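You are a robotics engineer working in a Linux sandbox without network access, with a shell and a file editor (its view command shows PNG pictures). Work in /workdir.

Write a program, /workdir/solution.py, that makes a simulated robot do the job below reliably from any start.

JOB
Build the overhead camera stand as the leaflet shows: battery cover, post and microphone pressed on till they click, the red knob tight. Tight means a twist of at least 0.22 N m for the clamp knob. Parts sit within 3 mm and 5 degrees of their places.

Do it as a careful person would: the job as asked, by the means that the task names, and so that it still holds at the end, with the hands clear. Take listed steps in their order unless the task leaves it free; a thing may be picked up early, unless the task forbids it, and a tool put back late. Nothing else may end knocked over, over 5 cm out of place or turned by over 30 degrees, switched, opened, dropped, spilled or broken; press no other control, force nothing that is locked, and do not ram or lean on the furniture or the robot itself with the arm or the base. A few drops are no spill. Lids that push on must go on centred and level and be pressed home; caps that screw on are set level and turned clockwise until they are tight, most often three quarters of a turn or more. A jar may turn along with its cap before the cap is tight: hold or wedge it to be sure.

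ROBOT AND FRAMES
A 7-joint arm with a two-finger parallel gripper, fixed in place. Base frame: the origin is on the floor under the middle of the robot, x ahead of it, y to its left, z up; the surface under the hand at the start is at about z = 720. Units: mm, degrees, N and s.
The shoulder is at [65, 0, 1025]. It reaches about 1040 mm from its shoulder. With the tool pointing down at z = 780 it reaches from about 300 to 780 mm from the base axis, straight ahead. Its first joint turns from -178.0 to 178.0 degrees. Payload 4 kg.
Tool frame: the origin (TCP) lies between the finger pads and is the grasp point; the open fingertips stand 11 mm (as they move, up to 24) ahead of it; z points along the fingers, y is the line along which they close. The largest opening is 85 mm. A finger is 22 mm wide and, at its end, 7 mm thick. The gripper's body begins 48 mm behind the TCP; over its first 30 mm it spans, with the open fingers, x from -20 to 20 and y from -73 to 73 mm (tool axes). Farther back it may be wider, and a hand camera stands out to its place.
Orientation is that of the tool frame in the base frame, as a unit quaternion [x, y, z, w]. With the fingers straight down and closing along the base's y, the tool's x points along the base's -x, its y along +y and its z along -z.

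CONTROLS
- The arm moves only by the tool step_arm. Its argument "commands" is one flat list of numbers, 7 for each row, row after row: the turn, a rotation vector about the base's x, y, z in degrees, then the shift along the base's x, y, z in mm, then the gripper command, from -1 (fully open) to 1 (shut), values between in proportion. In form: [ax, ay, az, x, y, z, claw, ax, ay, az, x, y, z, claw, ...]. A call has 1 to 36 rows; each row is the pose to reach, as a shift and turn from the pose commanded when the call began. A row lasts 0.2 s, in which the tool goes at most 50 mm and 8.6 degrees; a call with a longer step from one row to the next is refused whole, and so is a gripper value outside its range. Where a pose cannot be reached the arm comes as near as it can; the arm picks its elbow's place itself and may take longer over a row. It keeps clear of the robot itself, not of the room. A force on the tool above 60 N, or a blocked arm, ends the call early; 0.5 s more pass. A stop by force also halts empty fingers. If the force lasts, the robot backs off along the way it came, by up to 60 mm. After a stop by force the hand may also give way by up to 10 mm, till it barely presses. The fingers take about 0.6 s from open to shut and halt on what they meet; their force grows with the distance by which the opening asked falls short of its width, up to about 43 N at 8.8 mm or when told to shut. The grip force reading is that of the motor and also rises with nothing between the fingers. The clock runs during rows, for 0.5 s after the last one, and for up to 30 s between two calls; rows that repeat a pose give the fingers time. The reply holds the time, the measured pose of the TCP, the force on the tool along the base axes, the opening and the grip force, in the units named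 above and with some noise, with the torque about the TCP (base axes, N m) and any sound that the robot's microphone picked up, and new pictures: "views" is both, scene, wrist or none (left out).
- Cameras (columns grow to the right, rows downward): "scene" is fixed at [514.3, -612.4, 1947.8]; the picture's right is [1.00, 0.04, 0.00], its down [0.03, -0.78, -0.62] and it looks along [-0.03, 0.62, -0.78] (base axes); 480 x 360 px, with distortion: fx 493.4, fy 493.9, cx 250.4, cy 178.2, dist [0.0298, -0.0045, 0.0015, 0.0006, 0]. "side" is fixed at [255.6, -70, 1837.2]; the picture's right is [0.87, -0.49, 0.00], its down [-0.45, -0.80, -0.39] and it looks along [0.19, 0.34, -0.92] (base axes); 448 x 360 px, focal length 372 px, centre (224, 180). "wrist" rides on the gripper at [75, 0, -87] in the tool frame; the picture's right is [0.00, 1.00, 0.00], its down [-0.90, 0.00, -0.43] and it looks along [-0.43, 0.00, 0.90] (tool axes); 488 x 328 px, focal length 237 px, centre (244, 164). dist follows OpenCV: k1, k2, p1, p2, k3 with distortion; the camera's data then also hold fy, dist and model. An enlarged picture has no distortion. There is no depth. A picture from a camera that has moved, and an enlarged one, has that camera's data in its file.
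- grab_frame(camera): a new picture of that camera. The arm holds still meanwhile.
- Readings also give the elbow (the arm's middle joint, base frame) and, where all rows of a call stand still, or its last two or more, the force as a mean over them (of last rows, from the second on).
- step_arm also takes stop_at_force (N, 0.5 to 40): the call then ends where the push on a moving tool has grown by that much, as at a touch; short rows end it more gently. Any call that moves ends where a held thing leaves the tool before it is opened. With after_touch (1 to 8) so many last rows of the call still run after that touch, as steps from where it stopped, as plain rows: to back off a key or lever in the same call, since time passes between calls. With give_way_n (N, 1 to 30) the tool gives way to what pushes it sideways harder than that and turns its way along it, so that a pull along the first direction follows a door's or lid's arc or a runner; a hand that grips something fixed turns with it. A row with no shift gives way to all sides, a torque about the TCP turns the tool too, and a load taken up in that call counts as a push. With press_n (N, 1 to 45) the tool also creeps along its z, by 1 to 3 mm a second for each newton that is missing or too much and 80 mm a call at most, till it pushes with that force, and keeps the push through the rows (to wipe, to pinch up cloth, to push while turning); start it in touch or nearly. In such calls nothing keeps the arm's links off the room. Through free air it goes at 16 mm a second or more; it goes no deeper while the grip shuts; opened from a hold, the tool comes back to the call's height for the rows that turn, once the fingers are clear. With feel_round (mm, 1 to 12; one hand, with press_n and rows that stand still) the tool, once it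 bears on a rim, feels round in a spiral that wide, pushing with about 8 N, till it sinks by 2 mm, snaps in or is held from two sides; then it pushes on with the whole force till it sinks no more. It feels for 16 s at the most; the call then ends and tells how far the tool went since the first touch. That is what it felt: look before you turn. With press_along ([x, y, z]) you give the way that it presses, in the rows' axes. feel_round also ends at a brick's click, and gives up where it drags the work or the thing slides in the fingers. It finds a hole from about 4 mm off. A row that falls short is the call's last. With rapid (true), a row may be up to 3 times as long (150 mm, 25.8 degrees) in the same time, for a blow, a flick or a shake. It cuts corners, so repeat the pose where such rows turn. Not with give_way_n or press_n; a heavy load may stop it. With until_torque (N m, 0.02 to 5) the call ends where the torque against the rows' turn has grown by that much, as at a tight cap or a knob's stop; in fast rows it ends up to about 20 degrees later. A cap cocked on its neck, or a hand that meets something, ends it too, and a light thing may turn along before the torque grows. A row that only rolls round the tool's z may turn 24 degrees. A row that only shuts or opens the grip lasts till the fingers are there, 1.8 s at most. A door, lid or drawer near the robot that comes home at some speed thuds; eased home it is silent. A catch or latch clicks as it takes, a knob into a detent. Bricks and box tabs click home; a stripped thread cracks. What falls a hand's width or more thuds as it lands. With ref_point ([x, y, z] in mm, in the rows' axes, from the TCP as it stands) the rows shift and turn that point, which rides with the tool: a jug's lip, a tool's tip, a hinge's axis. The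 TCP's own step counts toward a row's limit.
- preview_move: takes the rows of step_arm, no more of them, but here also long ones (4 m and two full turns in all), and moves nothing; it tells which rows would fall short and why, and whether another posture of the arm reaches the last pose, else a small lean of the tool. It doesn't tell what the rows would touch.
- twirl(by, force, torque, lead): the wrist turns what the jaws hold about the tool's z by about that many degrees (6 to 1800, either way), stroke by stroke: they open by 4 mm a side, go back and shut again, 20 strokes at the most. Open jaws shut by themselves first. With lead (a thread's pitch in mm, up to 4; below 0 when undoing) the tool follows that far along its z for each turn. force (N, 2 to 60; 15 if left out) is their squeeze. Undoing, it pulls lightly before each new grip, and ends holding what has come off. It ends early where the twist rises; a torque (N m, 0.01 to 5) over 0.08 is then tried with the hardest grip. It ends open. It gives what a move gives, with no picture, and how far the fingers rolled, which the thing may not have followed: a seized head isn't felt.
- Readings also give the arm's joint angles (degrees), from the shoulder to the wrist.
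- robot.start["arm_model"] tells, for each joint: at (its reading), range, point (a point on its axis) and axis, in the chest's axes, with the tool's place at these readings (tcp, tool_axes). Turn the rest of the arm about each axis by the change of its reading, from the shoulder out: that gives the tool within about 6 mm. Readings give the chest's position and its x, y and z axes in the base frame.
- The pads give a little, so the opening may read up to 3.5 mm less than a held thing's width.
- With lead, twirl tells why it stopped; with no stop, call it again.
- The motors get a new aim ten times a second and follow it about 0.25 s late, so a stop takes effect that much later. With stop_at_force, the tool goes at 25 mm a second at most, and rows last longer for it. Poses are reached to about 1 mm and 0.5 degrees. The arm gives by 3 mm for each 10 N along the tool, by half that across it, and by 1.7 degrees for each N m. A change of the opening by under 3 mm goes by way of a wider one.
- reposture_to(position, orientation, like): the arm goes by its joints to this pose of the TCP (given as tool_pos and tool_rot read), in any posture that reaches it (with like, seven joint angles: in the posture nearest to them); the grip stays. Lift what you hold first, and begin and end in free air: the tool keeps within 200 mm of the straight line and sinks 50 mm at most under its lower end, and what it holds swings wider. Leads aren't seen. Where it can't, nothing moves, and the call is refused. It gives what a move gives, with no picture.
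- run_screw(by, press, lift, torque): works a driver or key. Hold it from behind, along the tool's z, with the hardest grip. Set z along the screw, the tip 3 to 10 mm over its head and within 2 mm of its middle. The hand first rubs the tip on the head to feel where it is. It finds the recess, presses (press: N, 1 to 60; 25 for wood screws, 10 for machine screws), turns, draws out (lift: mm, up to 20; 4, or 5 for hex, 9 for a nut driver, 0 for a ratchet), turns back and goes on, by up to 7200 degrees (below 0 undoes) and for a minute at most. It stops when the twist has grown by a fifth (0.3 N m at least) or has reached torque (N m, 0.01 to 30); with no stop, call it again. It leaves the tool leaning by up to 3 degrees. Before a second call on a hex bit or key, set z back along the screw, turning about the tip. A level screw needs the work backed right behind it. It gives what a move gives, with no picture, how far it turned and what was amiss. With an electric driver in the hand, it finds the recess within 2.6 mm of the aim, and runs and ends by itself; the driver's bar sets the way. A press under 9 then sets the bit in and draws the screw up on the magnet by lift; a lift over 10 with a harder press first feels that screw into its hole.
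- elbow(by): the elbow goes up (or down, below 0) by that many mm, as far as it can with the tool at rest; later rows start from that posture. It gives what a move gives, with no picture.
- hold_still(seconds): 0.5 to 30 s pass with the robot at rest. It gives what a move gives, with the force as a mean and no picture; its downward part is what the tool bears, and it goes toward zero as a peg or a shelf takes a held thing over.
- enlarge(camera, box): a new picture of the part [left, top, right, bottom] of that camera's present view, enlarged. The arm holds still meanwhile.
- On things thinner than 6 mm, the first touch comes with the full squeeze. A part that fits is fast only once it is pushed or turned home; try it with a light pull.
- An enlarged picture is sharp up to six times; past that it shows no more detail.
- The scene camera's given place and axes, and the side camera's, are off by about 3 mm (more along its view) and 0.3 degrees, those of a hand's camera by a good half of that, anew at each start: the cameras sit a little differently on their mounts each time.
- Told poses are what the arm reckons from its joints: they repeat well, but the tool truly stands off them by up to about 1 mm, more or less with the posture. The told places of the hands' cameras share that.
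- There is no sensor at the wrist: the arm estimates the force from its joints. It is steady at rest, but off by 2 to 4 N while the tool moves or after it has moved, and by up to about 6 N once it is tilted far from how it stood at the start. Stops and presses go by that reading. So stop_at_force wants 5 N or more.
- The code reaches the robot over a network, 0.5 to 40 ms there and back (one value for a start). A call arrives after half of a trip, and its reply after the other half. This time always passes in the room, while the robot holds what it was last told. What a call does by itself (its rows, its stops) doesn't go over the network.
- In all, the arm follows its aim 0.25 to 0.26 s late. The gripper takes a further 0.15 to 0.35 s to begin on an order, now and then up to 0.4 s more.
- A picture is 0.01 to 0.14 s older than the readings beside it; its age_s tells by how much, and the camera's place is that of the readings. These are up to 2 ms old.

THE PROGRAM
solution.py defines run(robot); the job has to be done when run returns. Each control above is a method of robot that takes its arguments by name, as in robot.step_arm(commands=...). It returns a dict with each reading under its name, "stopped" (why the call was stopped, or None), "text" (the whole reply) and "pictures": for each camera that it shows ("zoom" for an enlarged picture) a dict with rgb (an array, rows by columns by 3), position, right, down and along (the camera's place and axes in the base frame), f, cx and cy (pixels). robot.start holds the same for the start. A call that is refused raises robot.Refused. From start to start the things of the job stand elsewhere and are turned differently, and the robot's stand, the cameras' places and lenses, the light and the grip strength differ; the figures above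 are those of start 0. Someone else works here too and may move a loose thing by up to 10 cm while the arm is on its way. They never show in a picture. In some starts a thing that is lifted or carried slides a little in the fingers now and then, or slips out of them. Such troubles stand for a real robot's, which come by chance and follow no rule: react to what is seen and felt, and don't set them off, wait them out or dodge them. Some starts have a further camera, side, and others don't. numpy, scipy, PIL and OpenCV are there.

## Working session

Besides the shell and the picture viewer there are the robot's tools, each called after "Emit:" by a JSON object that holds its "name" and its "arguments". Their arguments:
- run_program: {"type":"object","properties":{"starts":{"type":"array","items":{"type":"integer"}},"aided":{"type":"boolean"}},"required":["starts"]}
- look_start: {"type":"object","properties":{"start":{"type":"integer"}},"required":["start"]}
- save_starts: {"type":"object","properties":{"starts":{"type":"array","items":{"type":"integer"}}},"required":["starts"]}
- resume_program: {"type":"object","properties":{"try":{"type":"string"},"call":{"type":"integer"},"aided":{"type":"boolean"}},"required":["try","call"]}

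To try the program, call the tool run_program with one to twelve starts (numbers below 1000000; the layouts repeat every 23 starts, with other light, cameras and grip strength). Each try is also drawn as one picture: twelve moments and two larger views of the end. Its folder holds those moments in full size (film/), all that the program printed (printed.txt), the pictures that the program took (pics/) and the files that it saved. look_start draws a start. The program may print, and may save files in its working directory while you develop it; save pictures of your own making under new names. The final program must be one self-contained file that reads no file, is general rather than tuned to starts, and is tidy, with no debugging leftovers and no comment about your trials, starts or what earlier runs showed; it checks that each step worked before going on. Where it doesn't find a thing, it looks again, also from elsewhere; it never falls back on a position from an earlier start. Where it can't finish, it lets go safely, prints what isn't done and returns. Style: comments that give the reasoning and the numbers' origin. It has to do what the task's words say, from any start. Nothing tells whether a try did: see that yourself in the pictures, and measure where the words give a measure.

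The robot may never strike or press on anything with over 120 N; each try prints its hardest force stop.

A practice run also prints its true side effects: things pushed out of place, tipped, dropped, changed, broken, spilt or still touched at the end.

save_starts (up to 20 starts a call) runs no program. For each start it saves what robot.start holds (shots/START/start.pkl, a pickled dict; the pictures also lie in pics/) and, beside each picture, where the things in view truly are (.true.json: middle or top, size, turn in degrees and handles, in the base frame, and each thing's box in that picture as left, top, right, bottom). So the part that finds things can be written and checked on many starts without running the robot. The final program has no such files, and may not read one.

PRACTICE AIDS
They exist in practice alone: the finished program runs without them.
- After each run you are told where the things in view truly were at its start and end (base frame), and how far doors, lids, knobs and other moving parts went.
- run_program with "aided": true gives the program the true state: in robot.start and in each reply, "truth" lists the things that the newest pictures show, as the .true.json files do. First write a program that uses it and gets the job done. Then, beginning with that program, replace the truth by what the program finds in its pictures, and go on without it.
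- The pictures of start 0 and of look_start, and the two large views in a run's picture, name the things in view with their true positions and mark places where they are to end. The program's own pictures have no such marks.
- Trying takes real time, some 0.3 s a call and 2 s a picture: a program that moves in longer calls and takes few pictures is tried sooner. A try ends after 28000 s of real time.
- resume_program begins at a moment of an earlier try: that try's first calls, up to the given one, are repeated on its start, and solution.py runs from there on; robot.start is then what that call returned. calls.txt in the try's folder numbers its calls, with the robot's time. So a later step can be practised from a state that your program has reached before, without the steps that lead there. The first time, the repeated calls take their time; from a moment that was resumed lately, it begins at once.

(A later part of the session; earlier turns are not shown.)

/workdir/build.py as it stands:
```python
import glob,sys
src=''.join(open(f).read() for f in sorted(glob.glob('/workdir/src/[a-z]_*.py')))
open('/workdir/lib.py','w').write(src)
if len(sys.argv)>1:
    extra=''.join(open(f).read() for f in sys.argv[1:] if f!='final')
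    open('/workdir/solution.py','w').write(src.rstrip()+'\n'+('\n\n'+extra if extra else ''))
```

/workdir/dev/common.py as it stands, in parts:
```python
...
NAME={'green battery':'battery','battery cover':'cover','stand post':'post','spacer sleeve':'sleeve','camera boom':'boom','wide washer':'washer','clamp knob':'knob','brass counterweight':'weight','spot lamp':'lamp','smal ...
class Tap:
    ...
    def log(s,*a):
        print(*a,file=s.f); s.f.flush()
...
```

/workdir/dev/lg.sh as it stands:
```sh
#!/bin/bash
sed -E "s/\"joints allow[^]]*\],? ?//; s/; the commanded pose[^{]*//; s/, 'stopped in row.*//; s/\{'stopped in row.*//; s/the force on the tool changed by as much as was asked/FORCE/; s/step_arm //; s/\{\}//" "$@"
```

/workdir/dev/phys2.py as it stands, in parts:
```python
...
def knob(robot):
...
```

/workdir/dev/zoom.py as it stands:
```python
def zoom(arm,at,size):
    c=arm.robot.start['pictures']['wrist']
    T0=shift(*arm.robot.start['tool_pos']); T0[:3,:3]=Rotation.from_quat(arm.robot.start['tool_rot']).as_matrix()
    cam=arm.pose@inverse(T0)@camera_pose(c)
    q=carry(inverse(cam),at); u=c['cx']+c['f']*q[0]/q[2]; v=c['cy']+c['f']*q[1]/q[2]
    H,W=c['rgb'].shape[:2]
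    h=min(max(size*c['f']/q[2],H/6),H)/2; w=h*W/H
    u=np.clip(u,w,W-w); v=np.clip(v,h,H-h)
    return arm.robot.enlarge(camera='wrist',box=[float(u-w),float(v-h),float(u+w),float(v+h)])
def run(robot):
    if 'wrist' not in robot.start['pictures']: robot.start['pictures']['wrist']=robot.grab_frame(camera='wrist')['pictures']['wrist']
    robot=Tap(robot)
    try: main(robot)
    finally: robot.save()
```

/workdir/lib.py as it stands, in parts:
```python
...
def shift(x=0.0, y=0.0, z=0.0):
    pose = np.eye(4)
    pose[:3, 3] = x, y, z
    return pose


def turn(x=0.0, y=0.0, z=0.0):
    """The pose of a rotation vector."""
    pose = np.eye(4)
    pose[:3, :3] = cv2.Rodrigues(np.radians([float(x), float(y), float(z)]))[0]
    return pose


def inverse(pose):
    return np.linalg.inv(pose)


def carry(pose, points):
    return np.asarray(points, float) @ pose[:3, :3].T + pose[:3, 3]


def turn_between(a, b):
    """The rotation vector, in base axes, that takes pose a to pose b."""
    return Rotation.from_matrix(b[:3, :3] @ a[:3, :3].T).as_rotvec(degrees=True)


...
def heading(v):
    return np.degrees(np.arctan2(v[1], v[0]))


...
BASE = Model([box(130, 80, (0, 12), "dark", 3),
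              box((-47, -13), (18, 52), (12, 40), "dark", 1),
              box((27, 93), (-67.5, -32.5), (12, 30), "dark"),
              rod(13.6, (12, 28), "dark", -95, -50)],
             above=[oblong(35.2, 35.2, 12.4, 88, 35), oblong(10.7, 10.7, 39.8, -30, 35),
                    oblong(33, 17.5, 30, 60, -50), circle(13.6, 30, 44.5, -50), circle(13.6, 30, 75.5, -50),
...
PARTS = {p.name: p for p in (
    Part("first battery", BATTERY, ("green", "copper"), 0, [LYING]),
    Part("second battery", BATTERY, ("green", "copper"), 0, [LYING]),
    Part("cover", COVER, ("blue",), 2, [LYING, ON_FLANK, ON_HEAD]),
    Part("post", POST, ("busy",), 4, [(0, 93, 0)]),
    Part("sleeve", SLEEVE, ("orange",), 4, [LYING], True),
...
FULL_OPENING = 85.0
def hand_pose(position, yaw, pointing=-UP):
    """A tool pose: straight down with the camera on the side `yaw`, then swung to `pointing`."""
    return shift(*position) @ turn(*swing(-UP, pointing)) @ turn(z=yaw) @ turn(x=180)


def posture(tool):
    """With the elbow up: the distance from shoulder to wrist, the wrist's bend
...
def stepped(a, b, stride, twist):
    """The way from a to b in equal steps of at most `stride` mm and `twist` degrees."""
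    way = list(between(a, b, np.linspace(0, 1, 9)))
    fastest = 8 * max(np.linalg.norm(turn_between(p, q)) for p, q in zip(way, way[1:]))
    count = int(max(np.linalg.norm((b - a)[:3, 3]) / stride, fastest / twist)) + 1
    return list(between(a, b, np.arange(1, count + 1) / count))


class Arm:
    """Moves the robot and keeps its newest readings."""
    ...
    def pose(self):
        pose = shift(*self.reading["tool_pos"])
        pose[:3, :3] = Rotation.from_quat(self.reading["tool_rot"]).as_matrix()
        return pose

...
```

```bash
cd /workdir; d=$(ls -d runs/* | tail -1); echo $d; dev/lg.sh $d/log.txt | grep "STEP\|TRUTH\|heard" | sed "s/'//g" | cut -c1-170
```

```text
runs/011_start7
STEP 4 0.13 ([0.05, 0.07, 0.09], np.float64(131.19), 56.3) ([0.02, 0.02, 0.04], np.float64(131.19), 56.3) torque 0.043 lag -0.15
  TRUTH [(boom, -47.0, 0, 140.0), (washer, 12.0, 0, 162.0), (post, -135.0, 0, 13.0), (knob, 41.0, 0, 165.0), (base, -45.0, 0, 0.0)] tool 131.2
STEP 8 0.3 ([0.26, 0.24, 0.23], np.float64(127.29), 52.6) ([0.15, 0.15, 0.16], np.float64(127.29), 52.6) torque 0.09 lag -0.05
  TRUTH [(boom, -48.0, 0, 140.0), (washer, 11.0, 0, 162.0), (post, -135.0, 0, 13.0), (knob, 37.0, 0, 165.0), (base, -45.0, 0, 0.0)] tool 127.3
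STEP 12 0.34 ([0.29, 0.27, 0.26], np.float64(123.3), 49.1) ([0.17, 0.16, 0.16], np.float64(123.3), 49.1) torque 0.11 lag -0.04
  TRUTH [(boom, -48.0, 0, 140.0), (washer, 11.0, 0, 162.0), (post, -135.0, 0, 13.0), (knob, 33.0, 0, 165.0), (base, -45.0, 0, 0.0)] tool 123.3
STEP 16 0.29 ([0.24, 0.18, 0.19], np.float64(119.35), 45.7) ([0.09, 0.07, 0.11], np.float64(119.35), 45.6) torque 0.113 lag 0.01
  TRUTH [(boom, -48.0, 0, 140.0), (washer, 11.0, 0, 162.0), (post, -135.0, 0, 13.0), (knob, 29.0, 0, 165.0), (base, -45.0, 0, 0.0)] tool 119.3
STEP 20 0.36 ([0.3, 0.28, 0.26], np.float64(115.43), 42.1) ([0.08, 0.09, 0.07], np.float64(115.08), 42.0) torque 0.2 lag 0.09
  TRUTH [(boom, -48.0, 0, 140.0), (washer, 11.0, 0, 162.0), (post, -135.0, 0, 13.0), (knob, 26.0, 0, 165.0), (base, -45.0, 0, 0.0)] tool 115.1
STEP 24 0.16 ([0.13, 0.13, 0.11], np.float64(111.46), 38.7) ([0.09, 0.07, 0.09], np.float64(111.05), 38.3) torque 0.04 lag 0.12
  TRUTH [(boom, -51.0, 0, 140.0), (washer, 8.0, 0, 162.0), (post, -139.0, 0, 13.0), (knob, 22.0, 0, 165.0), (base, -45.0, 0, 0.0)] tool 111.0
STEP 28 0.35 ([0.33, 0.29, 0.27], np.float64(107.42), 35.0) ([0.2, 0.2, 0.17], np.float64(107.1), 34.8) torque 0.107 lag 0.08
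  TRUTH [(boom, -51.0, 0, 140.0), (washer, 7.0, 0, 162.0), (post, -139.0, 0, 13.0), (knob, 18.0, 0, 165.0), (base, -45.0, 0, 0.0)] tool 107.1
STEP 32 0.34 ([0.23, 0.2, 0.19], np.float64(103.66), 31.6) ([0.03, 0.02, 0.01], np.float64(103.09), 31.1) torque 0.187 lag 0.32
  TRUTH [(boom, -51.0, 0, 140.0), (washer, 7.0, 0, 162.0), (post, -139.0, 0, 13.0), (knob, 14.0, 0, 165.0), (base, -45.0, 0, 0.0)] tool 103.1
  33 2  t 449.5 [445.2, 430.7, 940.9] F [-0.6, -0.7, -1.3] M [0.28, -0.25, 0.44] w 38.1 42.0  {heard: pop}
  34 2  t 453.9 [444.9, 430.6, 940.9] F [-0.3, 0.0, -0.4] M [0.19, 0.06, 0.09] w 46.4 0.1  {mean force: [-0.46, 0.0, -0.35], heard: pop}
STEP 36 0.44 ([0.24, 0.18, 0.16], np.float64(99.51), 28.0) ([0.11, 0.11, 0.12], np.float64(99.02), 27.5) torque 0.08 lag 0.17
  TRUTH [(boom, -51.0, 0, 140.0), (washer, 8.0, 0, 162.0), (post, -138.0, 0, 13.0), (knob, 12.0, 0, 165.0), (base, -45.0, 0, 0.0)] tool 99.0
```

```bash
cd /workdir && cat > dev/phys3.py <<'EOF'
class Arm2(Arm):
    def __init__(s,robot):
        Arm.__init__(s,robot); s.aim=s.pose
    def play(self, poses, **options):
        claw = 1 - 2 * self.opening / FULL_OPENING
        for first in range(0, len(poses), 36):
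            start = self.aim
            rows = [[*turn_between(start, p), *(p - start)[:3, 3], claw] for p in poses[first:first + 36]]
            self.reading = self.robot.step_arm(commands=np.round(rows, 4).ravel().tolist(), **options)
            self.aim=poses[first:first+36][-1]
            if self.reading["stopped"]:
                self.aim=self.pose; break
        self.robot.log('      e',np.round((self.pose-self.aim)[:3,3],1),np.round(turn_between(self.aim,self.pose),2))
        return self.reading["stopped"]
    def go(self, *poses, stride=45.0, **options):
        way = [self.aim, *poses]
        return self.play([p for a, b in zip(way, way[1:]) for p in stepped(a, b, stride, 7.8)], **options)
    def grip(self, opening):
        self.opening = float(np.clip(opening, 0, FULL_OPENING))
        return self.play([self.aim] * 2)
def main(robot):
    arm=Arm2(robot); log=robot.log
    T={}
    for t in robot.start['truth']:
        if t['name'] in NAME: T.setdefault(NAME[t['name']],[]).append(t)
    def tp(t,m): return shift(*t['centre'])@turn(z=t['yaw'])@shift(*-m.middle)
    base=tp(T['base'][0],BASE)
    def hi(p,z=1000): q=p.copy(); q[2,3]=z; return q
    def look(name,at):
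        r=zoom(arm,at,90)
        for t in r['truth']:
            if NAME.get(t['name'])==name: log('  TRUTH',t['name'],np.round(carry(inverse(base),t['centre']),1),t['yaw'],t['tilt'],np.array(t['foot_top_z'])-732)
    for name,at,top,depth,width,entry in [('battery',(44.5,-50,12),50,25,26,18),('battery',(75.5,-50,12),50,25,26,18),('cover',(60,-50,12),56,28,42,50),('post',(-30,35,13),163,50,20,27)]:
        log('=====',name); robot.tag=name
        m=globals()[name.upper()]; t=T[name].pop(0); src=tp(t,m); dst=base@shift(*at)
        sides=PARTS.get(name,PARTS['first battery']).sides
        g=hand_pose([0,0,top-depth+23.5],0)
        end=min([dst@g,dst@turn(z=180)@g],key=lambda p:abs(posture(p)[2])); g=inverse(dst)@end
        n=sides or 24
        pick=min((src@turn(z=360*k/n)@g for k in range(n)),key=lambda p:abs(posture(p)[2]-0.5*posture(end)[2]))
        arm.opening=width+24
        arm.go(hi(arm.aim),hi(pick),pick); arm.grip(0); arm.go(hi(pick),hi(end),shift(z=entry+6)@end)
        arm.go(shift(z=6)@end,stride=2)
        for z in np.arange(5,-5,-1.0):
            log('Z',z); arm.go(shift(z=z)@end)
        arm.go(end); look(name,carry(dst,m.middle))
        if name in('cover','post'):
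            for z in np.arange(1,14,1.0):
                log('PULL',z); arm.go(shift(z=z)@end)
                if 'heard' in arm.reading: break
            arm.go(shift(z=-4)@end,stride=1); arm.go(end)
        if name=='post':
            for a in list(range(1,9))+list(range(7,-1,-1)):
                log('TWIST',a); arm.go(end@turn(z=a)); 
            look(name,carry(dst,m.middle))
            for a in list(range(1,8))+[4,2,0]:
                log('SIDE',a); arm.go(end@shift(a))
            arm.go(shift(z=-4)@end,stride=1); arm.go(end)
        arm.grip(width+20); arm.go(shift(z=60)@end); look(name,carry(dst,m.middle))
EOF
python3 build.py dev/common.py dev/zoom.py dev/phys3.py; python3 -c "import solution"
```

```text
(no output)
```

Emit:
{"name": "run_program", "arguments": {"starts": [7], "aided": true}}

```text
start 7: the program ran to its end; ended at 143 s after 117 calls; force stops 0; side effects: none; picture: runs/012_start7/film.png
truly, at the start (base frame, mm): green battery middle [177.0, 327.0, 745.0], turned -98.0 degrees; green battery middle [120.0, 387.0, 745.0], turned 116.0 degrees; spacer sleeve middle [203.0, 554.0, 778.0], turned 116.0 degrees; camera boom middle [341.0, 280.0, 751.0], turned -45.0 degrees; wide washer middle [487.0, 162.0, 741.0], turned -45.0 degrees; brass counterweight middle [358.0, 150.0, 731.0], turned -149.0 degrees; spot lamp middle [750.0, 114.0, 736.0], turned 60.0 degrees; small camera middle [485.0, 72.0, 754.0], turned 64.0 degrees; foam windscreen middle [711.0, 228.0, 752.0], turned 27.0 degrees; battery cover middle [62.0, 497.0, 760.0], turned 137.0 degrees; stand post middle [53.0, 610.0, 801.0], turned -136.0 degrees; clamp knob middle [646.0, 280.0, 745.0], turned -19.0 degrees; pencil microphone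 middle [204.0, 643.0, 769.0], turned -45.0 degrees; camera parts board middle [402.0, 346.0, 740.0], turned -45.0 degrees; camera stand base middle [441.0, 385.0, 752.0], turned -45.0 degrees
truly, at the end (base frame, mm): green battery middle [437.0, 319.0, 769.0], turned -165.0 degrees; green battery middle [459.0, 297.0, 769.0], turned 31.0 degrees; spacer sleeve middle [203.0, 554.0, 778.0], turned 116.0 degrees; camera boom middle [341.0, 280.0, 751.0], turned -45.0 degrees; wide washer middle [487.0, 162.0, 741.0], turned -45.0 degrees; brass counterweight middle [358.0, 150.0, 731.0], turned -149.0 degrees; spot lamp middle [750.0, 114.0, 736.0], turned 60.0 degrees; small camera middle [485.0, 72.0, 754.0], turned 64.0 degrees; foam windscreen middle [711.0, 228.0, 752.0], turned 27.0 degrees; battery cover middle [448.0, 307.0, 772.0], turned -45.0 degrees; stand post middle [445.0, 431.0, 826.0], turned -135.0 degrees; clamp knob middle [646.0, 280.0, 745.0], turned -19.0 degrees; pencil microphone middle [204.0, 643.0, 769.0], turned -45.0 degrees; camera stand base middle [441.0, 385.0, 752.0], turned -45.0 degrees; camera parts board middle [402.0, 346.0, 740.0], turned -45.0 degrees; camera stand leaflet middle [660.0, 562.0, 853.0], turned -61.0 degrees
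```

```bash
cd /workdir; d=$(ls -d runs/* | tail -1); echo $d; dev/lg.sh $d/log.txt | sed -E "s/ t [0-9.]+//; s/\{'mean force[^]]*\], \}//; s/'//g; s/ w [0-9.]+ [0-9.]+//" | tr '\n' '@' | sed -E 's/@      e/ e/g; s/@(Z|PULL|TWIST|SIDE) ([-0-9.]+)@/@\1 \2/g' | tr '@' '\n' | tr -s ' ' | awk 'NR>22' | cut -c1-150
```

```text
runs/012_start7
===== battery
 20 22 [118.9, 387.4, 768.6] F [-1.2, -0.4, 0.4] M [0.25, -0.17, 0.07] e [-1.1 0.4 0.1] [ 0.04 -0.11 -0.04]
 21 2 [120.6, 387.0, 768.6] F [-1.5, -0.7, -0.9] M [0.19, -0.14, 0.06] e [0.6 0. 0.1] [ 0.04 -0.11 -0.04]
 22 23 [459.1, 296.2, 817.0] F [-0.4, -0.7, 0.5] M [0.28, -0.01, 0.23] e [ 0.1 -0.1 0.5] [ 0.11 -0.04 0.08]
 23 10 [459.3, 296.3, 798.6] F [-0.9, 0.3, 0.0] M [0.04, -0.19, 0.52] e [0.3 0. 0.1] [ 0. -0. 0.08]
Z 5.0 24 1 [459.3, 296.3, 797.0] F [-0.6, 0.7, 0.2] M [0.01, -0.18, 0.47] e [ 0.3 0. -0.5] [ 0. -0. 0.08]
Z 4.0 25 1 [459.3, 296.3, 796.9] F [-0.7, 0.8, 0.1] M [-0.01, -0.17, 0.41] e [0.3 0. 0.4] [ 0. -0. 0.08]
Z 3.0 26 1 [459.4, 296.3, 795.7] F [-0.2, 0.4, 0.4] M [0.15, -0.1, 0.34] e [0.4 0. 0.2] [ 0. -0. 0.08]
Z 2.0 27 1 [459.1, 296.2, 794.0] F [-0.5, -0.1, 0.5] M [0.13, -0.09, 0.4] e [ 0.1 -0.1 -0.5] [ 0. -0. 0.08]
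Z 1.0 28 1 [459.1, 296.1, 794.0] F [-0.9, -0.1, 0.1] M [0.15, -0.12, 0.47] e [ 0.1 -0.2 0.5] [ 0. -0. 0.08]
Z 0.0 29 1 [458.9, 296.2, 792.7] F [-0.6, 0.2, 0.4] M [0.12, -0.06, 0.45] e [-0.1 -0.1 0.2] [ 0. -0. 0.08]
Z -1.0 30 1 [458.9, 296.2, 792.6] F [-1.2, -0.1, 3.1] M [0.11, -0.05, 0.44] e [-0.1 -0.1 1.1] [ 0. -0. 0.08]
Z -2.0 31 1 [458.9, 296.2, 792.6] F [-1.7, -0.2, 5.2] M [0.07, -0.05, 0.45] e [-0.1 -0.1 2.1] [ 0. -0. 0.08]
Z -3.0 32 1 [459.0, 296.3, 792.6] F [-2.1, -0.5, 7.1] M [0.05, 0.0, 0.44] e [-0. 0. 3.1] [ 0. -0. 0.08]
Z -4.0 33 1 [459.1, 296.3, 792.6] F [-2.5, -0.7, 9.1] M [0.03, 0.0, 0.38] e [0.1 0. 4.1] [ 0. -0. 0.08]
 34 1 [459.1, 296.3, 792.6] F [-0.6, 0.6, 1.1] M [0.13, -0.06, 0.36] e [0.1 0. 0.1] [ 0. -0. 0.08]
 TRUTH green battery [ 44.5 -50.2 37. ] -165.0 0 [12. 62.]
 TRUTH green battery [ 75.7 -50.2 37. ] 31.0 0 [12. 62.]
 36 2 [459.1, 296.3, 792.7] F [-0.7, 0.3, 0.8] M [0.15, -0.05, 0.36] e [0.1 0. 0.2] [ 0. -0. 0.08]
 37 2 [459.3, 296.1, 853.1] F [0.6, -1.0, -0.8] M [0.31, 0.19, 0.0] e [ 0.3 -0.2 0.6] [ 0.06 -0.15 0.23]
 TRUTH green battery [ 44.5 -50.2 37. ] -165.0 0 [12. 62.]
 TRUTH green battery [ 75.7 -50.2 37. ] 31.0 0 [12. 62.]
===== cover
 39 33 [61.8, 497.6, 783.5] F [-0.8, -0.3, -0.1] M [0.35, -0.18, 0.02] e [-0.2 0.6 0. ] [-0.04 -0.11 0.04]
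 40 2 [61.8, 496.8, 782.8] F [-1.2, -0.5, -0.7] M [0.39, -0.09, 0.01] e [-0.2 -0.2 -0.7] [-0.04 -0.11 0.04]
 41 33 [448.3, 307.3, 852.1] F [-1.8, -1.1, 0.0] M [0.4, -0.14, -0.29] e [0.2 0.1 0.6] [ 0.12 -0.3 0.08]
 42 26 [447.8, 307.0, 800.9] F [-1.0, -0.4, 0.5] M [0.19, -0.1, 0.45] e [-0.3 -0.2 -0.6] [-0.04 -0.11 0.23]
Z 5.0 43 1 [447.7, 307.0, 801.0] F [-1.5, -0.6, 0.0] M [0.23, -0.1, 0.43] e [-0.4 -0.2 0.5] [ 0.02 -0.26 0.23]
Z 4.0 44 1 [447.9, 307.3, 799.2] F [-1.3, -0.7, 0.4] M [0.21, -0.14, 0.4] e [-0.2 0.1 -0.3] [-0.04 -0.11 0.23]
Z 3.0 45 1 [447.7, 307.0, 798.3] F [-0.3, 0.1, 1.1] M [0.08, -0.07, 0.37] e [-0.4 -0.2 -0.2] [ 0.02 -0.26 0.23]
Z 2.0 46 1 [447.8, 306.9, 797.1] F [0.0, -0.2, 0.4] M [0.19, 0.01, 0.21] e [-0.3 -0.3 -0.4] [ 0.02 -0.26 0.23]
Z 1.0 47 1 [447.8, 307.0, 796.1] F [-0.4, 0.0, 0.8] M [0.05, -0.03, 0.07] e [-0.3 -0.2 -0.4] [-0.04 -0.11 0.23]
Z 0.0 48 1 [448.1, 307.2, 796.0] F [-0.9, 0.0, 1.8] M [0.06, -0.07, -0.06] e [ 0. -0. 0.5] [ 0.17 -0.19 0.23]
Z -1.0 49 1 [448.1, 307.2, 795.8] F [-1.2, -0.1, 3.3] M [0.01, -0.09, -0.09] e [ 0. -0. 1.3] [ 0.02 -0.26 0.23]
Z -2.0 50 1 [448.0, 307.2, 794.9] F [-1.5, -0.3, 3.5] M [-0.04, 0.0, 0.07] {heard: snap} e [-0.1 -0. 1.4] [0.04 0.11 0.23]
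Z -3.0 51 1 [448.0, 307.2, 794.9] F [-1.7, -0.4, 5.0] M [-0.03, -0.02, 0.07] e [-0.1 -0. 2.4] [0.04 0.11 0.23]
Z -4.0 52 1 [448.0, 307.2, 794.9] F [-2.2, -0.7, 7.3] M [-0.05, 0.01, 0.09] e [-0.1 -0. 3.4] [0.04 0.11 0.23]
 53 1 [448.0, 307.2, 794.9] F [-0.6, 0.5, 1.4] M [-0.04, -0.05, 0.12] e [-0.1 -0. -0.6] [0.04 0.11 0.23]
 TRUTH battery cover [ 60.1 -50.2 40. ] -45.0 0 [12. 68.]
PULL 1.0 55 1 [448.0, 307.2, 794.9] F [0.3, 1.1, -1.8] M [-0.05, 0.03, 0.1] e [-0.1 -0. -1.6] [0.04 0.11 0.23]
PULL 2.0 56 1 [447.9, 307.2, 794.9] F [0.5, 0.9, -5.0] M [-0.01, 0.02, 0.07] e [-0.2 -0. -2.6] [0.04 0.11 0.23]
PULL 3.0 57 1 [447.7, 307.5, 798.8] F [-0.6, 0.6, -0.9] M [-0.06, -0.19, -0.18] {heard: pop} e [-0.4 0.3 0.3] [ 0.06 -0.15 0.23]
 58 8 [448.1, 307.2, 795.1] F [-1.9, -0.9, 6.2] M [-0.02, 0.05, 0.03] {heard: snap} e [ 0. -0. 3.6] [0.04 0.11 0.23]
 59 1 [448.0, 307.2, 795.1] F [-0.7, 0.4, 0.7] M [0.03, -0.05, 0.06] e [-0.1 -0. -0.4] [0.04 0.11 0.23]
 60 2 [448.0, 307.2, 795.1] F [-0.8, 0.2, 0.4] M [0.06, -0.23, -0.07] e [-0.1 -0. -0.4] [0.04 0.11 0.23]
 61 2 [448.0, 307.2, 856.0] F [-1.3, -0.6, -1.2] M [0.26, -0.31, 0.0] e [-0.1 -0. 0.5] [ 0.11 -0.04 0.23]
 TRUTH battery cover [ 60.1 -50.2 40. ] -45.0 0 [12. 68.]
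===== post
 63 32 [52.8, 610.4, 856.0] F [-1.2, 0.2, -1.1] M [0.02, -0.35, 0.08] e [-0.2 0.4 0. ] [ 0.04 0.11 -0.05]
 64 2 [53.1, 610.0, 855.7] F [-0.8, -0.5, -1.5] M [0.12, -0.27, 0.07] e [ 0.1 0. -0.3] [ 0.04 0.11 -0.05]
 65 16 [445.0, 431.3, 915.2] F [-1.5, 0.4, -0.8] M [0.05, 0.0, -0.03] e [0.5 0.3 0.7] [ 0.06 -0.15 -0.03]
 66 14 [444.8, 430.9, 887.1] F [-1.7, -0.6, 0.1] M [0.34, -0.18, -0.06] e [ 0.3 -0.1 -0.4] [-0.04 -0.11 -0.03]
Z 5.0 67 1 [444.7, 430.9, 886.8] F [-1.9, -0.6, 0.0] M [0.34, -0.21, -0.04] e [ 0.2 -0.1 0.3] [ 0.06 -0.15 -0.03]
Z 4.0 68 1 [444.7, 430.8, 885.0] F [-1.2, -1.0, -0.2] M [0.34, -0.2, 0.01] e [ 0.2 -0.2 -0.5] [ 0.06 -0.15 -0.03]
Z 3.0 69 1 [444.7, 430.8, 884.6] F [-1.6, -0.7, -0.4] M [0.31, -0.26, -0.03] e [ 0.2 -0.2 0.1] [ 0.06 -0.15 -0.03]
Z 2.0 70 1 [444.7, 431.1, 882.8] F [-1.3, 0.4, -1.1] M [0.1, -0.16, -0.04] e [ 0.2 0.1 -0.7] [ 0.06 -0.15 -0.03]
Z 1.0 71 1 [444.7, 431.1, 882.7] F [-1.3, 0.4, -1.3] M [0.06, -0.11, -0.01] e [0.2 0.1 0.2] [ 0.06 -0.15 -0.03]
Z 0.0 72 1 [444.7, 431.1, 882.3] F [-1.1, 0.4, -0.6] M [0.05, -0.14, -0.01] e [0.2 0.1 0.8] [ 0.06 -0.15 -0.03]
Z -1.0 73 1 [444.8, 430.8, 882.0] F [-1.4, 0.1, 2.1] M [0.03, -0.12, -0.04] e [ 0.3 -0.2 1.5] [ 0.06 -0.15 -0.03]
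Z -2.0 74 1 [444.8, 430.8, 881.9] F [-1.6, 0.2, 3.5] M [-0.02, -0.09, -0.04] e [ 0.3 -0.2 2.4] [ 0.06 -0.15 -0.03]
Z -3.0 75 1 [444.7, 430.4, 880.9] F [-1.7, -0.6, 3.7] M [0.0, 0.0, 0.03] {heard: snap} e [ 0.2 -0.6 2.4] [-0.04 -0.11 -0.03]
Z -4.0 76 1 [444.8, 430.5, 880.9] F [-2.1, -1.8, 5.4] M [-0.03, -0.03, 0.04] e [ 0.3 -0.5 3.4] [-0.04 -0.11 -0.03]
 77 1 [444.7, 430.4, 880.9] F [-0.2, 1.3, -1.8] M [0.04, -0.05, 0.01] e [ 0.2 -0.6 -0.6] [ 0.11 -0.04 -0.03]
 TRUTH stand post [-29.7 35.4 94. ] -135.0 0 [ 13. 176.]
PULL 1.0 79 1 [444.7, 430.5, 880.9] F [-0.7, -0.6, -4.3] M [0.03, -0.11, 0.04] e [ 0.2 -0.5 -1.6] [-0.04 -0.11 -0.03]
PULL 2.0 80 1 [444.7, 430.4, 880.9] F [-0.2, 0.5, -8.0] M [-0.04, -0.1, -0.01] e [ 0.2 -0.6 -2.6] [-0.04 -0.11 -0.03]
PULL 3.0 81 1 [444.7, 430.5, 880.9] F [-0.4, -1.2, -10.4] M [-0.01, -0.13, 0.06] e [ 0.2 -0.5 -3.6] [-0.04 -0.11 -0.03]
PULL 4.0 82 1 [444.7, 430.5, 880.9] F [0.0, 0.1, -12.7] M [0.01, -0.11, 0.06] e [ 0.2 -0.5 -4.6] [-0.04 -0.11 -0.03]
PULL 5.0 83 1 [444.5, 431.1, 887.7] F [-1.6, -0.8, -1.7] M [0.06, 0.08, 0.2] {heard: pop} e [-0. 0.1 1.2] [ 0.06 -0.15 -0.03]
 84 10 [444.9, 430.7, 881.0] F [-3.3, -3.1, 5.9] M [0.08, -0.27, -0.06] {heard: snap} e [ 0.4 -0.3 3.5] [-0.04 -0.11 -0.03]
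 85 1 [444.8, 430.7, 881.0] F [-1.1, -0.2, -1.3] M [0.1, -0.28, -0.08] e [ 0.3 -0.3 -0.5] [-0.04 -0.11 -0.03]
TWIST 1 86 1 [444.8, 431.4, 882.0] F [-0.9, -1.2, -0.6] M [0.09, -0.33, -0.11] {heard: pop} e [0.3 0.4 0.5] [-0.15 -0.06 -0.16]
TWIST 2 87 1 [444.7, 431.4, 882.1] F [-0.9, -0.8, -0.5] M [0.1, -0.26, -0.02] e [0.2 0.4 0.6] [-0.3 -0.12 -0.13]
TWIST 3 88 1 [444.8, 430.7, 882.1] F [0.2, -1.3, -0.5] M [-0.01, -0.11, 0.05] e [ 0.3 -0.3 0.6] [-0.05 -0.1 -0.16]
TWIST 4 89 1 [444.8, 430.7, 882.2] F [0.8, -0.6, -0.3] M [0.1, -0.08, 0.24] e [ 0.3 -0.3 0.7] [-0.2 -0.16 0.33]
TWIST 5 90 1 [444.7, 430.7, 882.2] F [0.8, -0.3, -1.0] M [0.1, -0.04, 0.45] e [ 0.2 -0.3 0.7] [-0.15 -0.06 0.97]
TWIST 6 91 1 [444.6, 430.8, 882.2] F [0.3, -0.3, -1.0] M [0.17, -0.15, 0.74] e [ 0.1 -0.2 0.7] [-0.2 -0.16 1.31]
TWIST 7 92 1 [444.6, 430.8, 882.1] F [0.4, -0.3, -1.0] M [0.2, -0.13, 0.97] e [ 0.1 -0.2 0.6] [-0.2 -0.16 1.59]
TWIST 8 93 1 [444.5, 430.9, 882.1] F [0.5, -0.3, -0.7] M [0.2, -0.13, 1.08] e [-0. -0.1 0.6] [-0.2 -0.15 1.97]
TWIST 7 94 1 [444.6, 430.8, 882.1] F [-0.3, 0.1, -0.7] M [0.19, -0.21, 0.74] e [ 0.1 -0.2 0.6] [-0.2 -0.16 1.33]
TWIST 6 95 1 [444.6, 430.8, 882.1] F [-0.3, 0.3, -0.9] M [0.17, -0.21, 0.46] e [ 0.1 -0.2 0.6] [-0.2 -0.16 0.59]
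TWIST 5 96 1 [444.6, 430.9, 882.1] F [-0.7, 0.2, -0.9] M [0.18, -0.2, 0.27] e [ 0.1 -0.1 0.6] [-0.05 -0.1 0.31]
TWIST 4 97 1 [444.6, 430.8, 882.1] F [-1.2, -0.1, -1.3] M [0.19, -0.26, 0.11] e [ 0.1 -0.2 0.6] [-0.05 -0.1 -0.18]
TWIST 3 98 1 [444.5, 430.9, 882.1] F [-1.5, 0.2, -1.4] M [0.2, -0.43, -0.02] e [-0. -0.1 0.6] [-0.05 -0.1 0.2 ]
TWIST 2 99 1 [444.5, 430.9, 882.2] F [-1.4, 0.4, -1.3] M [0.18, -0.33, -0.13] e [-0. -0.1 0.7] [-0.05 -0.11 -0.03]
TWIST 1 100 1 [444.6, 430.9, 882.1] F [-1.3, 0.1, -0.4] M [0.25, -0.23, -0.14] e [ 0.1 -0.1 0.6] [-0.04 -0.11 0.1 ]
TWIST 0 101 1 [444.6, 430.9, 882.1] F [-1.2, 0.5, -0.3] M [0.21, -0.19, -0.12] e [ 0.1 -0.1 0.6] [-0.04 -0.11 -0.03]
 TRUTH stand post [-29.7 35.4 96. ] -134.0 0 [ 14. 177.]
SIDE 1 103 1 [443.9, 431.3, 882.1] F [0.0, 0.1, 0.5] M [0.14, -0.21, -0.11] e [ 0.1 -0.4 0.6] [-0.09 -0.21 -0.03]
SIDE 2 104 1 [443.6, 431.6, 882.2] F [1.1, -1.3, -0.1] M [0.12, -0.28, -0.11] e [ 0.5 -0.8 0.7] [-0.33 -0.49 -0.03]
SIDE 3 105 1 [443.1, 431.8, 882.2] F [1.7, -2.1, -0.1] M [0.18, -0.35, -0.08] e [ 0.7 -1.3 0.7] [-0.33 -0.49 -0.03]
SIDE 4 106 1 [443.0, 432.3, 882.2] F [2.0, -3.1, -0.4] M [0.15, -0.29, -0.11] e [ 1.3 -1.5 0.7] [-0.58 -0.5 -0.18]
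SIDE 5 107 1 [442.6, 432.4, 882.1] F [2.3, -3.3, -0.7] M [0.19, -0.43, -0.13] e [ 1.6 -2.1 0.6] [-0.56 -0.76 -0.18]
SIDE 6 108 1 [442.3, 433.1, 882.4] F [2.5, -4.3, -0.6] M [0.2, -0.38, -0.05] e [ 2. -2.1 0.9] [-0.77 -0.67 -0.03]
SIDE 7 109 1 [441.9, 433.6, 882.5] F [2.5, -4.8, -0.9] M [0.13, -0.38, -0.02] e [ 2.3 -2.3 1. ] [-0.77 -0.67 -0.03]
SIDE 4 110 1 [442.5, 432.8, 882.5] F [0.7, -2.2, -1.4] M [0.18, -0.35, 0.01] e [ 0.8 -1. 1. ] [-0.39 -0.34 -0.03]
SIDE 2 111 1 [443.0, 432.3, 882.3] F [-0.8, -1.0, -1.0] M [0.23, -0.18, 0.01] e [-0.1 -0.1 0.8] [-0.19 -0.17 0.08]
SIDE 0 112 1 [443.8, 431.9, 882.2] F [-1.3, 0.5, 0.4] M [0.17, -0.08, -0.06] e [-0.7 0.9 0.7] [-0. 0. -0.03]
 113 5 [444.6, 430.9, 881.0] F [-3.0, -1.1, 4.7] M [0.21, -0.04, -0.09] {heard: snap} e [ 0.1 -0.1 3.5] [ 0.19 0.17 -0.03]
 114 1 [444.6, 430.9, 881.0] F [-1.8, 0.1, -2.2] M [0.3, -0.11, -0.08] e [ 0.1 -0.1 -0.5] [ 0.19 0.17 -0.03]
 115 2 [444.6, 430.9, 881.0] F [-1.7, -0.6, -0.4] M [0.23, -0.13, -0.02] e [ 0.1 -0.1 -0.5] [ 0.19 0.17 -0.03]
 116 2 [445.0, 430.8, 941.4] F [-0.1, 0.2, -2.3] M [0.13, -0.11, 0.0] e [ 0.5 -0.2 -0.1] [ 0.3 0.12 -0.03]
 TRUTH stand post [-29.7 35.4 94. ] -135.0 0 [ 13. 176.]
```

```bash
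cd /workdir && python3 - <<'EOF'
s=open('dev/phys3.py').read()
open('dev/arm2.py','w').write(s[:s.index('def main')])
EOF
cat > dev/phys4.py <<'EOF'
def main(robot):
    arm=Arm2(robot); log=robot.log; arm.opening=0
    end=arm.pose
    def look():
        r=zoom(arm,end[:3,3]-[0,0,100],90)
        for t in r['truth']:
            if NAME.get(t['name'])=='post': log('  TRUTH',t['centre'],t['yaw'],t['tilt'],np.array(t['foot_top_z'])-732)
    for sign,press,pre in ((1,0,0),(-1,0,0),(1,-6,0),(1,0,3.0)):
        log('=====',sign,press,pre)
        e=end@turn(z=pre)
        arm.go(e); arm.go(shift(z=-4)@e,stride=1); arm.go(shift(z=press)@e); arm.play([arm.aim]*10); look()
        n=0
        for a in np.arange(1,16)*0.2:
            log('TWIST',round(a,1)); arm.play([shift(z=press)@e@turn(z=sign*a)]*4)
            n+='heard' in arm.reading
            if n>(2 if press else 0): break
        look()
EOF
python3 build.py dev/common.py dev/zoom.py dev/arm2.py dev/phys4.py; python3 -c "import solution"
cat > dev/lg2.sh <<'EOF'
#!/bin/bash
/workdir/dev/lg.sh $1 | sed -E "s/ t [0-9.]+//; s/'mean force[^]]*\], //; s/\{\}//; s/'//g; s/ w [0-9.]+ [0-9.]+//" | tr '\n' '@' | sed -E 's/@      e/ e/g; s/@(Z|PULL|TWIST|SIDE) ([-0-9.]+)@/@\1 \2/g' | tr '@' '\n' | tr -s ' '
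EOF
chmod +x dev/lg2.sh
```

```text
(no output)
```

Emit:
{"name": "resume_program", "arguments": {"try": "012_start7", "call": 85, "aided": true}}

```text
start 7: the program ran to its end; ended at 170 s after 47 calls; force stops 0; side effects: stand post is still touched; picture: runs/013_start7/film.png
truly, at the start (base frame, mm): green battery middle [177.0, 327.0, 745.0], turned -98.0 degrees; green battery middle [120.0, 387.0, 745.0], turned 116.0 degrees; spacer sleeve middle [203.0, 554.0, 778.0], turned 116.0 degrees; camera boom middle [341.0, 280.0, 751.0], turned -45.0 degrees; wide washer middle [487.0, 162.0, 741.0], turned -45.0 degrees; brass counterweight middle [358.0, 150.0, 731.0], turned -149.0 degrees; spot lamp middle [750.0, 114.0, 736.0], turned 60.0 degrees; small camera middle [485.0, 72.0, 754.0], turned 64.0 degrees; foam windscreen middle [711.0, 228.0, 752.0], turned 27.0 degrees; battery cover middle [62.0, 497.0, 760.0], turned 137.0 degrees; stand post middle [53.0, 610.0, 801.0], turned -136.0 degrees; clamp knob middle [646.0, 280.0, 745.0], turned -19.0 degrees; pencil microphone middle [204.0, 643.0, 769.0], turned -45.0 degrees; camera parts board middle [402.0, 346.0, 740.0], turned -45.0 degrees; camera stand base middle [441.0, 385.0, 752.0], turned -45.0 degrees
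truly, at the end (base frame, mm): green battery middle [438.0, 319.0, 769.0], turned -165.0 degrees; green battery middle [459.0, 297.0, 769.0], turned 31.0 degrees; spacer sleeve middle [203.0, 554.0, 778.0], turned 116.0 degrees; camera boom middle [341.0, 280.0, 751.0], turned -45.0 degrees; wide washer middle [487.0, 162.0, 741.0], turned -45.0 degrees; brass counterweight middle [358.0, 150.0, 731.0], turned -149.0 degrees; spot lamp middle [750.0, 114.0, 736.0], turned 60.0 degrees; small camera middle [485.0, 72.0, 754.0], turned 64.0 degrees; foam windscreen middle [711.0, 228.0, 752.0], turned 27.0 degrees; battery cover middle [448.0, 307.0, 772.0], turned -45.0 degrees; stand post middle [445.0, 431.0, 828.0], turned -138.0 degrees; clamp knob middle [646.0, 280.0, 745.0], turned -19.0 degrees; pencil microphone middle [204.0, 643.0, 769.0], turned -45.0 degrees; camera stand base middle [441.0, 385.0, 752.0], turned -45.0 degrees; camera parts board middle [402.0, 346.0, 740.0], turned -45.0 degrees; camera stand leaflet middle [660.0, 562.0, 853.0], turned -61.0 degrees
```

```bash
cd /workdir; d=$(ls -d runs/* | tail -1); echo $d; dev/lg2.sh $d/log.txt | cut -c1-150
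```

```text
runs/013_start7
===== 1 0 0
 1 1 [444.7, 430.5, 880.8] F [-1.3, -0.2, -2.3] M [0.05, -0.28, -0.1] e [0. 0. 0.] [-0. -0. 0.]
 2 5 [444.7, 430.5, 880.8] F [-2.2, -1.3, 4.8] M [-0.04, -0.18, -0.08] e [0. 0. 4.] [-0. -0. 0.]
 3 1 [444.7, 430.5, 880.8] F [-0.8, 0.1, -1.7] M [0.08, -0.21, -0.07] e [0. 0. 0.] [-0. -0. 0.]
 4 10 [444.7, 430.5, 880.8] F [-1.2, 0.0, -2.6] M [0.05, -0.23, -0.09] e [0. 0. 0.] [-0. -0. 0.]
 TRUTH [445.0, 431.0, 826.0] -135.0 0 [ 13. 176.]
TWIST 0.2 6 4 [444.7, 430.5, 880.8] F [-1.2, 0.1, -2.6] M [0.04, -0.23, -0.09] e [0. 0. 0.] [-0. 0. 0.2]
TWIST 0.4 7 4 [444.7, 430.5, 880.8] F [-1.1, 0.1, -2.6] M [0.03, -0.2, -0.07] e [0. 0. 0.] [-0. 0. 0.4]
TWIST 0.6 8 4 [444.9, 430.8, 882.2] F [-1.1, -0.3, -0.8] M [0.19, -0.25, -0.1] {heard: pop} e [0.2 0.3 1.4] [ 0.1 -0.04 0.24]
 TRUTH [445.0, 431.0, 828.0] -136.0 0 [ 14. 177.]
===== -1 0 0
 10 1 [444.9, 430.7, 882.2] F [-1.4, -0.1, -0.9] M [0.15, -0.23, -0.12] e [0.2 0.2 1.4] [-0. 0. 0.15]
 11 5 [444.8, 430.5, 880.8] F [-2.1, -0.6, 4.5] M [0.03, -0.16, -0.07] {heard: snap} e [0.1 0. 4. ] [-0. 0. 0.15]
 12 1 [444.8, 430.5, 880.8] F [-0.9, 0.9, -2.0] M [0.09, -0.22, -0.08] e [0.1 0. 0. ] [-0. 0. 0.15]
 13 10 [444.8, 430.5, 880.8] F [-1.4, 0.5, -3.5] M [0.06, -0.21, -0.08] e [0.1 0. 0. ] [-0. 0. 0.15]
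 TRUTH [445.0, 431.0, 826.0] -135.0 0 [ 13. 176.]
TWIST 0.2 15 4 [444.8, 430.5, 880.9] F [-1.6, 0.6, -3.5] M [0.08, -0.21, -0.07] e [0.1 0. 0.1] [ 0. -0. -0.05]
TWIST 0.4 16 4 [444.9, 430.7, 882.2] F [-1.0, -0.2, -1.3] M [0.2, -0.25, 0.0] {heard: pop} e [0.2 0.2 1.4] [ 0. -0. 0.22]
 TRUTH [445.0, 431.0, 828.0] -135.0 0 [ 14. 177.]
===== 1 -6 0
 18 1 [444.9, 430.6, 882.2] F [-1.2, -0.3, -0.6] M [0.18, -0.26, 0.0] e [0.2 0.1 1.4] [-0. 0. 0.15]
 19 5 [444.6, 430.7, 881.0] F [-1.9, -1.8, 5.9] M [0.03, -0.08, -0.01] {heard: snap} e [-0.1 0.2 4.2] [-0. 0. 0.15]
 20 1 [444.6, 430.7, 881.0] F [-2.3, -2.4, 8.0] M [0.03, -0.12, 0.0] e [-0.1 0.2 6.2] [-0. 0. 0.15]
 21 10 [444.7, 430.8, 881.0] F [-2.4, -2.5, 8.0] M [0.06, -0.09, 0.0] e [0. 0.3 6.2] [-0. 0. 0.15]
 TRUTH [445.0, 431.0, 826.0] -135.0 0 [ 13. 176.]
TWIST 0.2 23 4 [444.7, 430.8, 881.0] F [-2.4, -2.5, 7.8] M [0.06, -0.08, 0.0] e [0. 0.3 6.2] [-0. 0. 0.35]
TWIST 0.4 24 4 [444.7, 430.8, 881.0] F [-2.2, -2.6, 7.8] M [0.07, -0.07, -0.04] e [0. 0.3 6.2] [-0. 0. 0.55]
TWIST 0.6 25 4 [444.7, 430.8, 881.0] F [-2.0, -2.7, 7.8] M [0.04, -0.06, 0.23] e [0. 0.3 6.2] [-0. 0. 0.6]
TWIST 0.8 26 4 [444.7, 430.8, 881.0] F [-2.0, -2.7, 7.5] M [0.03, -0.07, 0.22] e [0. 0.3 6.2] [-0. 0. 0.8]
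TWIST 1.0 27 4 [444.7, 430.8, 881.0] F [-2.0, -2.7, 7.6] M [0.04, -0.09, 0.2] e [0. 0.3 6.2] [-0. 0. 0.89]
TWIST 1.2 28 4 [444.7, 430.8, 881.0] F [-2.0, -3.1, 7.6] M [0.06, -0.09, 0.42] e [0. 0.3 6.2] [-0. 0. 0.99]
TWIST 1.4 29 4 [444.7, 430.8, 881.0] F [-2.0, -2.8, 7.7] M [0.03, -0.09, 0.35] e [0. 0.3 6.2] [-0. 0. 1.04]
TWIST 1.6 30 4 [444.7, 430.8, 881.0] F [-1.8, -3.0, 7.8] M [0.06, -0.09, 0.43] e [0. 0.3 6.2] [ 0.1 -0.04 1.24]
TWIST 1.8 31 4 [444.7, 430.9, 881.0] F [-1.7, -2.7, 8.1] M [0.02, -0.09, 0.45] e [0. 0.4 6.2] [ 0.1 -0.04 1.44]
TWIST 2.0 32 4 [444.7, 430.9, 881.0] F [-2.0, -2.9, 8.1] M [0.03, -0.13, 0.63] e [0. 0.4 6.2] [-0.05 -0.1 1.38]
TWIST 2.2 33 4 [444.7, 430.9, 881.0] F [-2.1, -3.1, 8.1] M [0.04, -0.16, 0.56] e [0. 0.4 6.2] [-0.05 -0.1 1.58]
TWIST 2.4 34 4 [444.7, 430.9, 881.0] F [-1.8, -3.1, 8.1] M [0.04, -0.09, 0.71] e [0. 0.4 6.2] [-0.05 -0.1 1.57]
TWIST 2.6 35 4 [444.8, 430.9, 881.0] F [-1.8, -3.1, 8.1] M [0.05, -0.1, 0.72] e [0.1 0.4 6.2] [-0.05 -0.1 1.77]
TWIST 2.8 36 4 [444.8, 431.0, 881.0] F [-1.6, -3.2, 8.4] M [0.07, -0.02, 0.77] e [0.1 0.5 6.2] [-0.05 -0.1 1.93]
TWIST 3.0 37 4 [444.7, 431.0, 880.9] F [-2.1, -3.3, 7.9] M [0.02, -0.09, 0.96] e [0. 0.5 6.1] [-0.05 -0.1 1.77]
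 TRUTH [445.0, 431.0, 826.0] -135.0 0 [ 13. 176.]
===== 1 0 3.0
 39 1 [444.6, 430.8, 880.9] F [-0.8, -0.7, -0.8] M [0.13, -0.06, -0.03] {heard: pop} e [-0.1 0.3 0.1] [-0.15 -0.06 0.64]
 40 5 [444.8, 430.9, 881.0] F [-2.0, -1.3, 4.8] M [-0.19, -0.11, 0.04] {heard: snap} e [0.1 0.4 4.2] [-0.15 -0.06 0.12]
 41 1 [444.8, 430.9, 881.0] F [-1.0, 0.5, -1.7] M [-0.12, -0.24, 0.09] e [0.1 0.4 0.2] [-0.15 -0.06 0.12]
 42 10 [444.8, 430.9, 881.0] F [-1.4, 0.2, -2.7] M [-0.14, -0.23, 0.08] e [0.1 0.4 0.2] [-0.15 -0.06 0.12]
 TRUTH [445.0, 431.0, 826.0] -138.0 0 [ 13. 176.]
TWIST 0.2 44 4 [444.8, 430.9, 881.0] F [-1.3, 0.1, -2.7] M [-0.12, -0.22, 0.09] e [0.1 0.4 0.2] [-0.15 -0.06 0.37]
TWIST 0.4 45 4 [445.0, 430.9, 882.3] F [-1.0, -1.0, -2.1] M [0.11, -0.1, -0.02] {heard: pop} e [0.3 0.4 1.5] [-0.11 0.05 0.01]
 TRUTH [445.0, 431.0, 828.0] -138.0 0 [ 14. 177.]
```

```bash
cd /workdir
cat > dev/phys5.py <<'EOF'
def main(robot):
    arm=Arm2(robot); log=robot.log; arm.opening=0
    def look():
        r=zoom(arm,arm.pose[:3,3]-[0,0,30],90)
        log('  TRUTH',[(NAME[t['name']],t['yaw'],t['tilt'],t['foot_top_z'][0]-732) for t in r['truth'] if NAME.get(t['name']) in('knob','boom','post','washer','base')],'tool',round(heading(arm.pose[:3,0]),1))
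    def roll(by,step=22,**kw):
        n=int(np.ceil(abs(by)/step)); a=arm.aim
        return arm.play([a@turn(z=by*k/n) for k in range(1,n+1)],**kw)
    home=hand_pose(arm.pose[:3,3],heading(arm.pose[:3,0]))
    for k in range(8):
        arm.go(shift(z=-5.5)@home)
        roll(270,until_torque=0.9)
        home=shift(z=-0.94)@home
        arm.grip(48); look(); roll(-270); arm.go(home); arm.grip(0)
    arm.go(shift(z=-5.5)@home)
    for k in range(20):
        roll(5); first=arm.reading['moment'][2]; lag=turn_between(arm.aim,arm.pose)[2]
        if k%2:
            arm.grip(48); log('STEP',5*k+5,'torque',round(first-arm.reading['moment'][2],2),'lag',round(lag,2)); look()
            arm.go(shift(z=5.5)@arm.aim); arm.grip(0); arm.go(shift(z=-5.5)@arm.aim)
    arm.grip(48)
EOF
python3 build.py dev/common.py dev/zoom.py dev/arm2.py dev/phys5.py; python3 -c "import solution"
```

```text
(no output)
```

Emit:
{"name": "resume_program", "arguments": {"try": "006_start7", "call": 172, "aided": true}}

```text
start 7: the program ran to its end; ended at 422 s after 129 calls; force stops 0; side effects: none; picture: runs/014_start7/film.png
truly, at the start (base frame, mm): green battery middle [177.0, 327.0, 745.0], turned -98.0 degrees; green battery middle [120.0, 387.0, 745.0], turned 116.0 degrees; spacer sleeve middle [203.0, 554.0, 778.0], turned 116.0 degrees; camera boom middle [341.0, 280.0, 751.0], turned -45.0 degrees; wide washer middle [487.0, 162.0, 741.0], turned -45.0 degrees; brass counterweight middle [358.0, 150.0, 731.0], turned -149.0 degrees; spot lamp middle [750.0, 114.0, 736.0], turned 60.0 degrees; small camera middle [485.0, 72.0, 754.0], turned 64.0 degrees; foam windscreen middle [711.0, 228.0, 752.0], turned 27.0 degrees; battery cover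 middle [62.0, 497.0, 760.0], turned 137.0 degrees; stand post middle [53.0, 610.0, 801.0], turned -136.0 degrees; clamp knob middle [646.0, 280.0, 745.0], turned -19.0 degrees; pencil microphone middle [204.0, 643.0, 769.0], turned -45.0 degrees; camera parts board middle [402.0, 346.0, 740.0], turned -45.0 degrees; camera stand base middle [441.0, 385.0, 752.0], turned -45.0 degrees
truly, at the end (base frame, mm): green battery middle [477.0, 282.0, 774.0], turned 45.0 degrees; spacer sleeve middle [445.0, 431.0, 826.0], turned 134.0 degrees; camera boom middle [468.0, 407.0, 891.0], turned -47.0 degrees; wide washer middle [445.0, 432.0, 895.0], turned 24.0 degrees; brass counterweight middle [358.0, 150.0, 731.0], turned -149.0 degrees; spot lamp middle [750.0, 114.0, 736.0], turned 60.0 degrees; small camera middle [485.0, 72.0, 754.0], turned 64.0 degrees; foam windscreen middle [711.0, 229.0, 752.0], turned 27.0 degrees; battery cover middle [449.0, 315.0, 801.0], turned -45.0 degrees; stand post middle [445.0, 431.0, 826.0], turned -135.0 degrees; clamp knob middle [445.0, 431.0, 910.0], turned -13.0 degrees; pencil microphone middle [204.0, 643.0, 769.0], turned -45.0 degrees; camera stand base middle [442.0, 385.0, 752.0], turned -45.0 degrees; camera parts board middle [402.0, 346.0, 740.0], turned -45.0 degrees; camera stand leaflet middle [660.0, 562.0, 853.0], turned -61.0 degrees
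```

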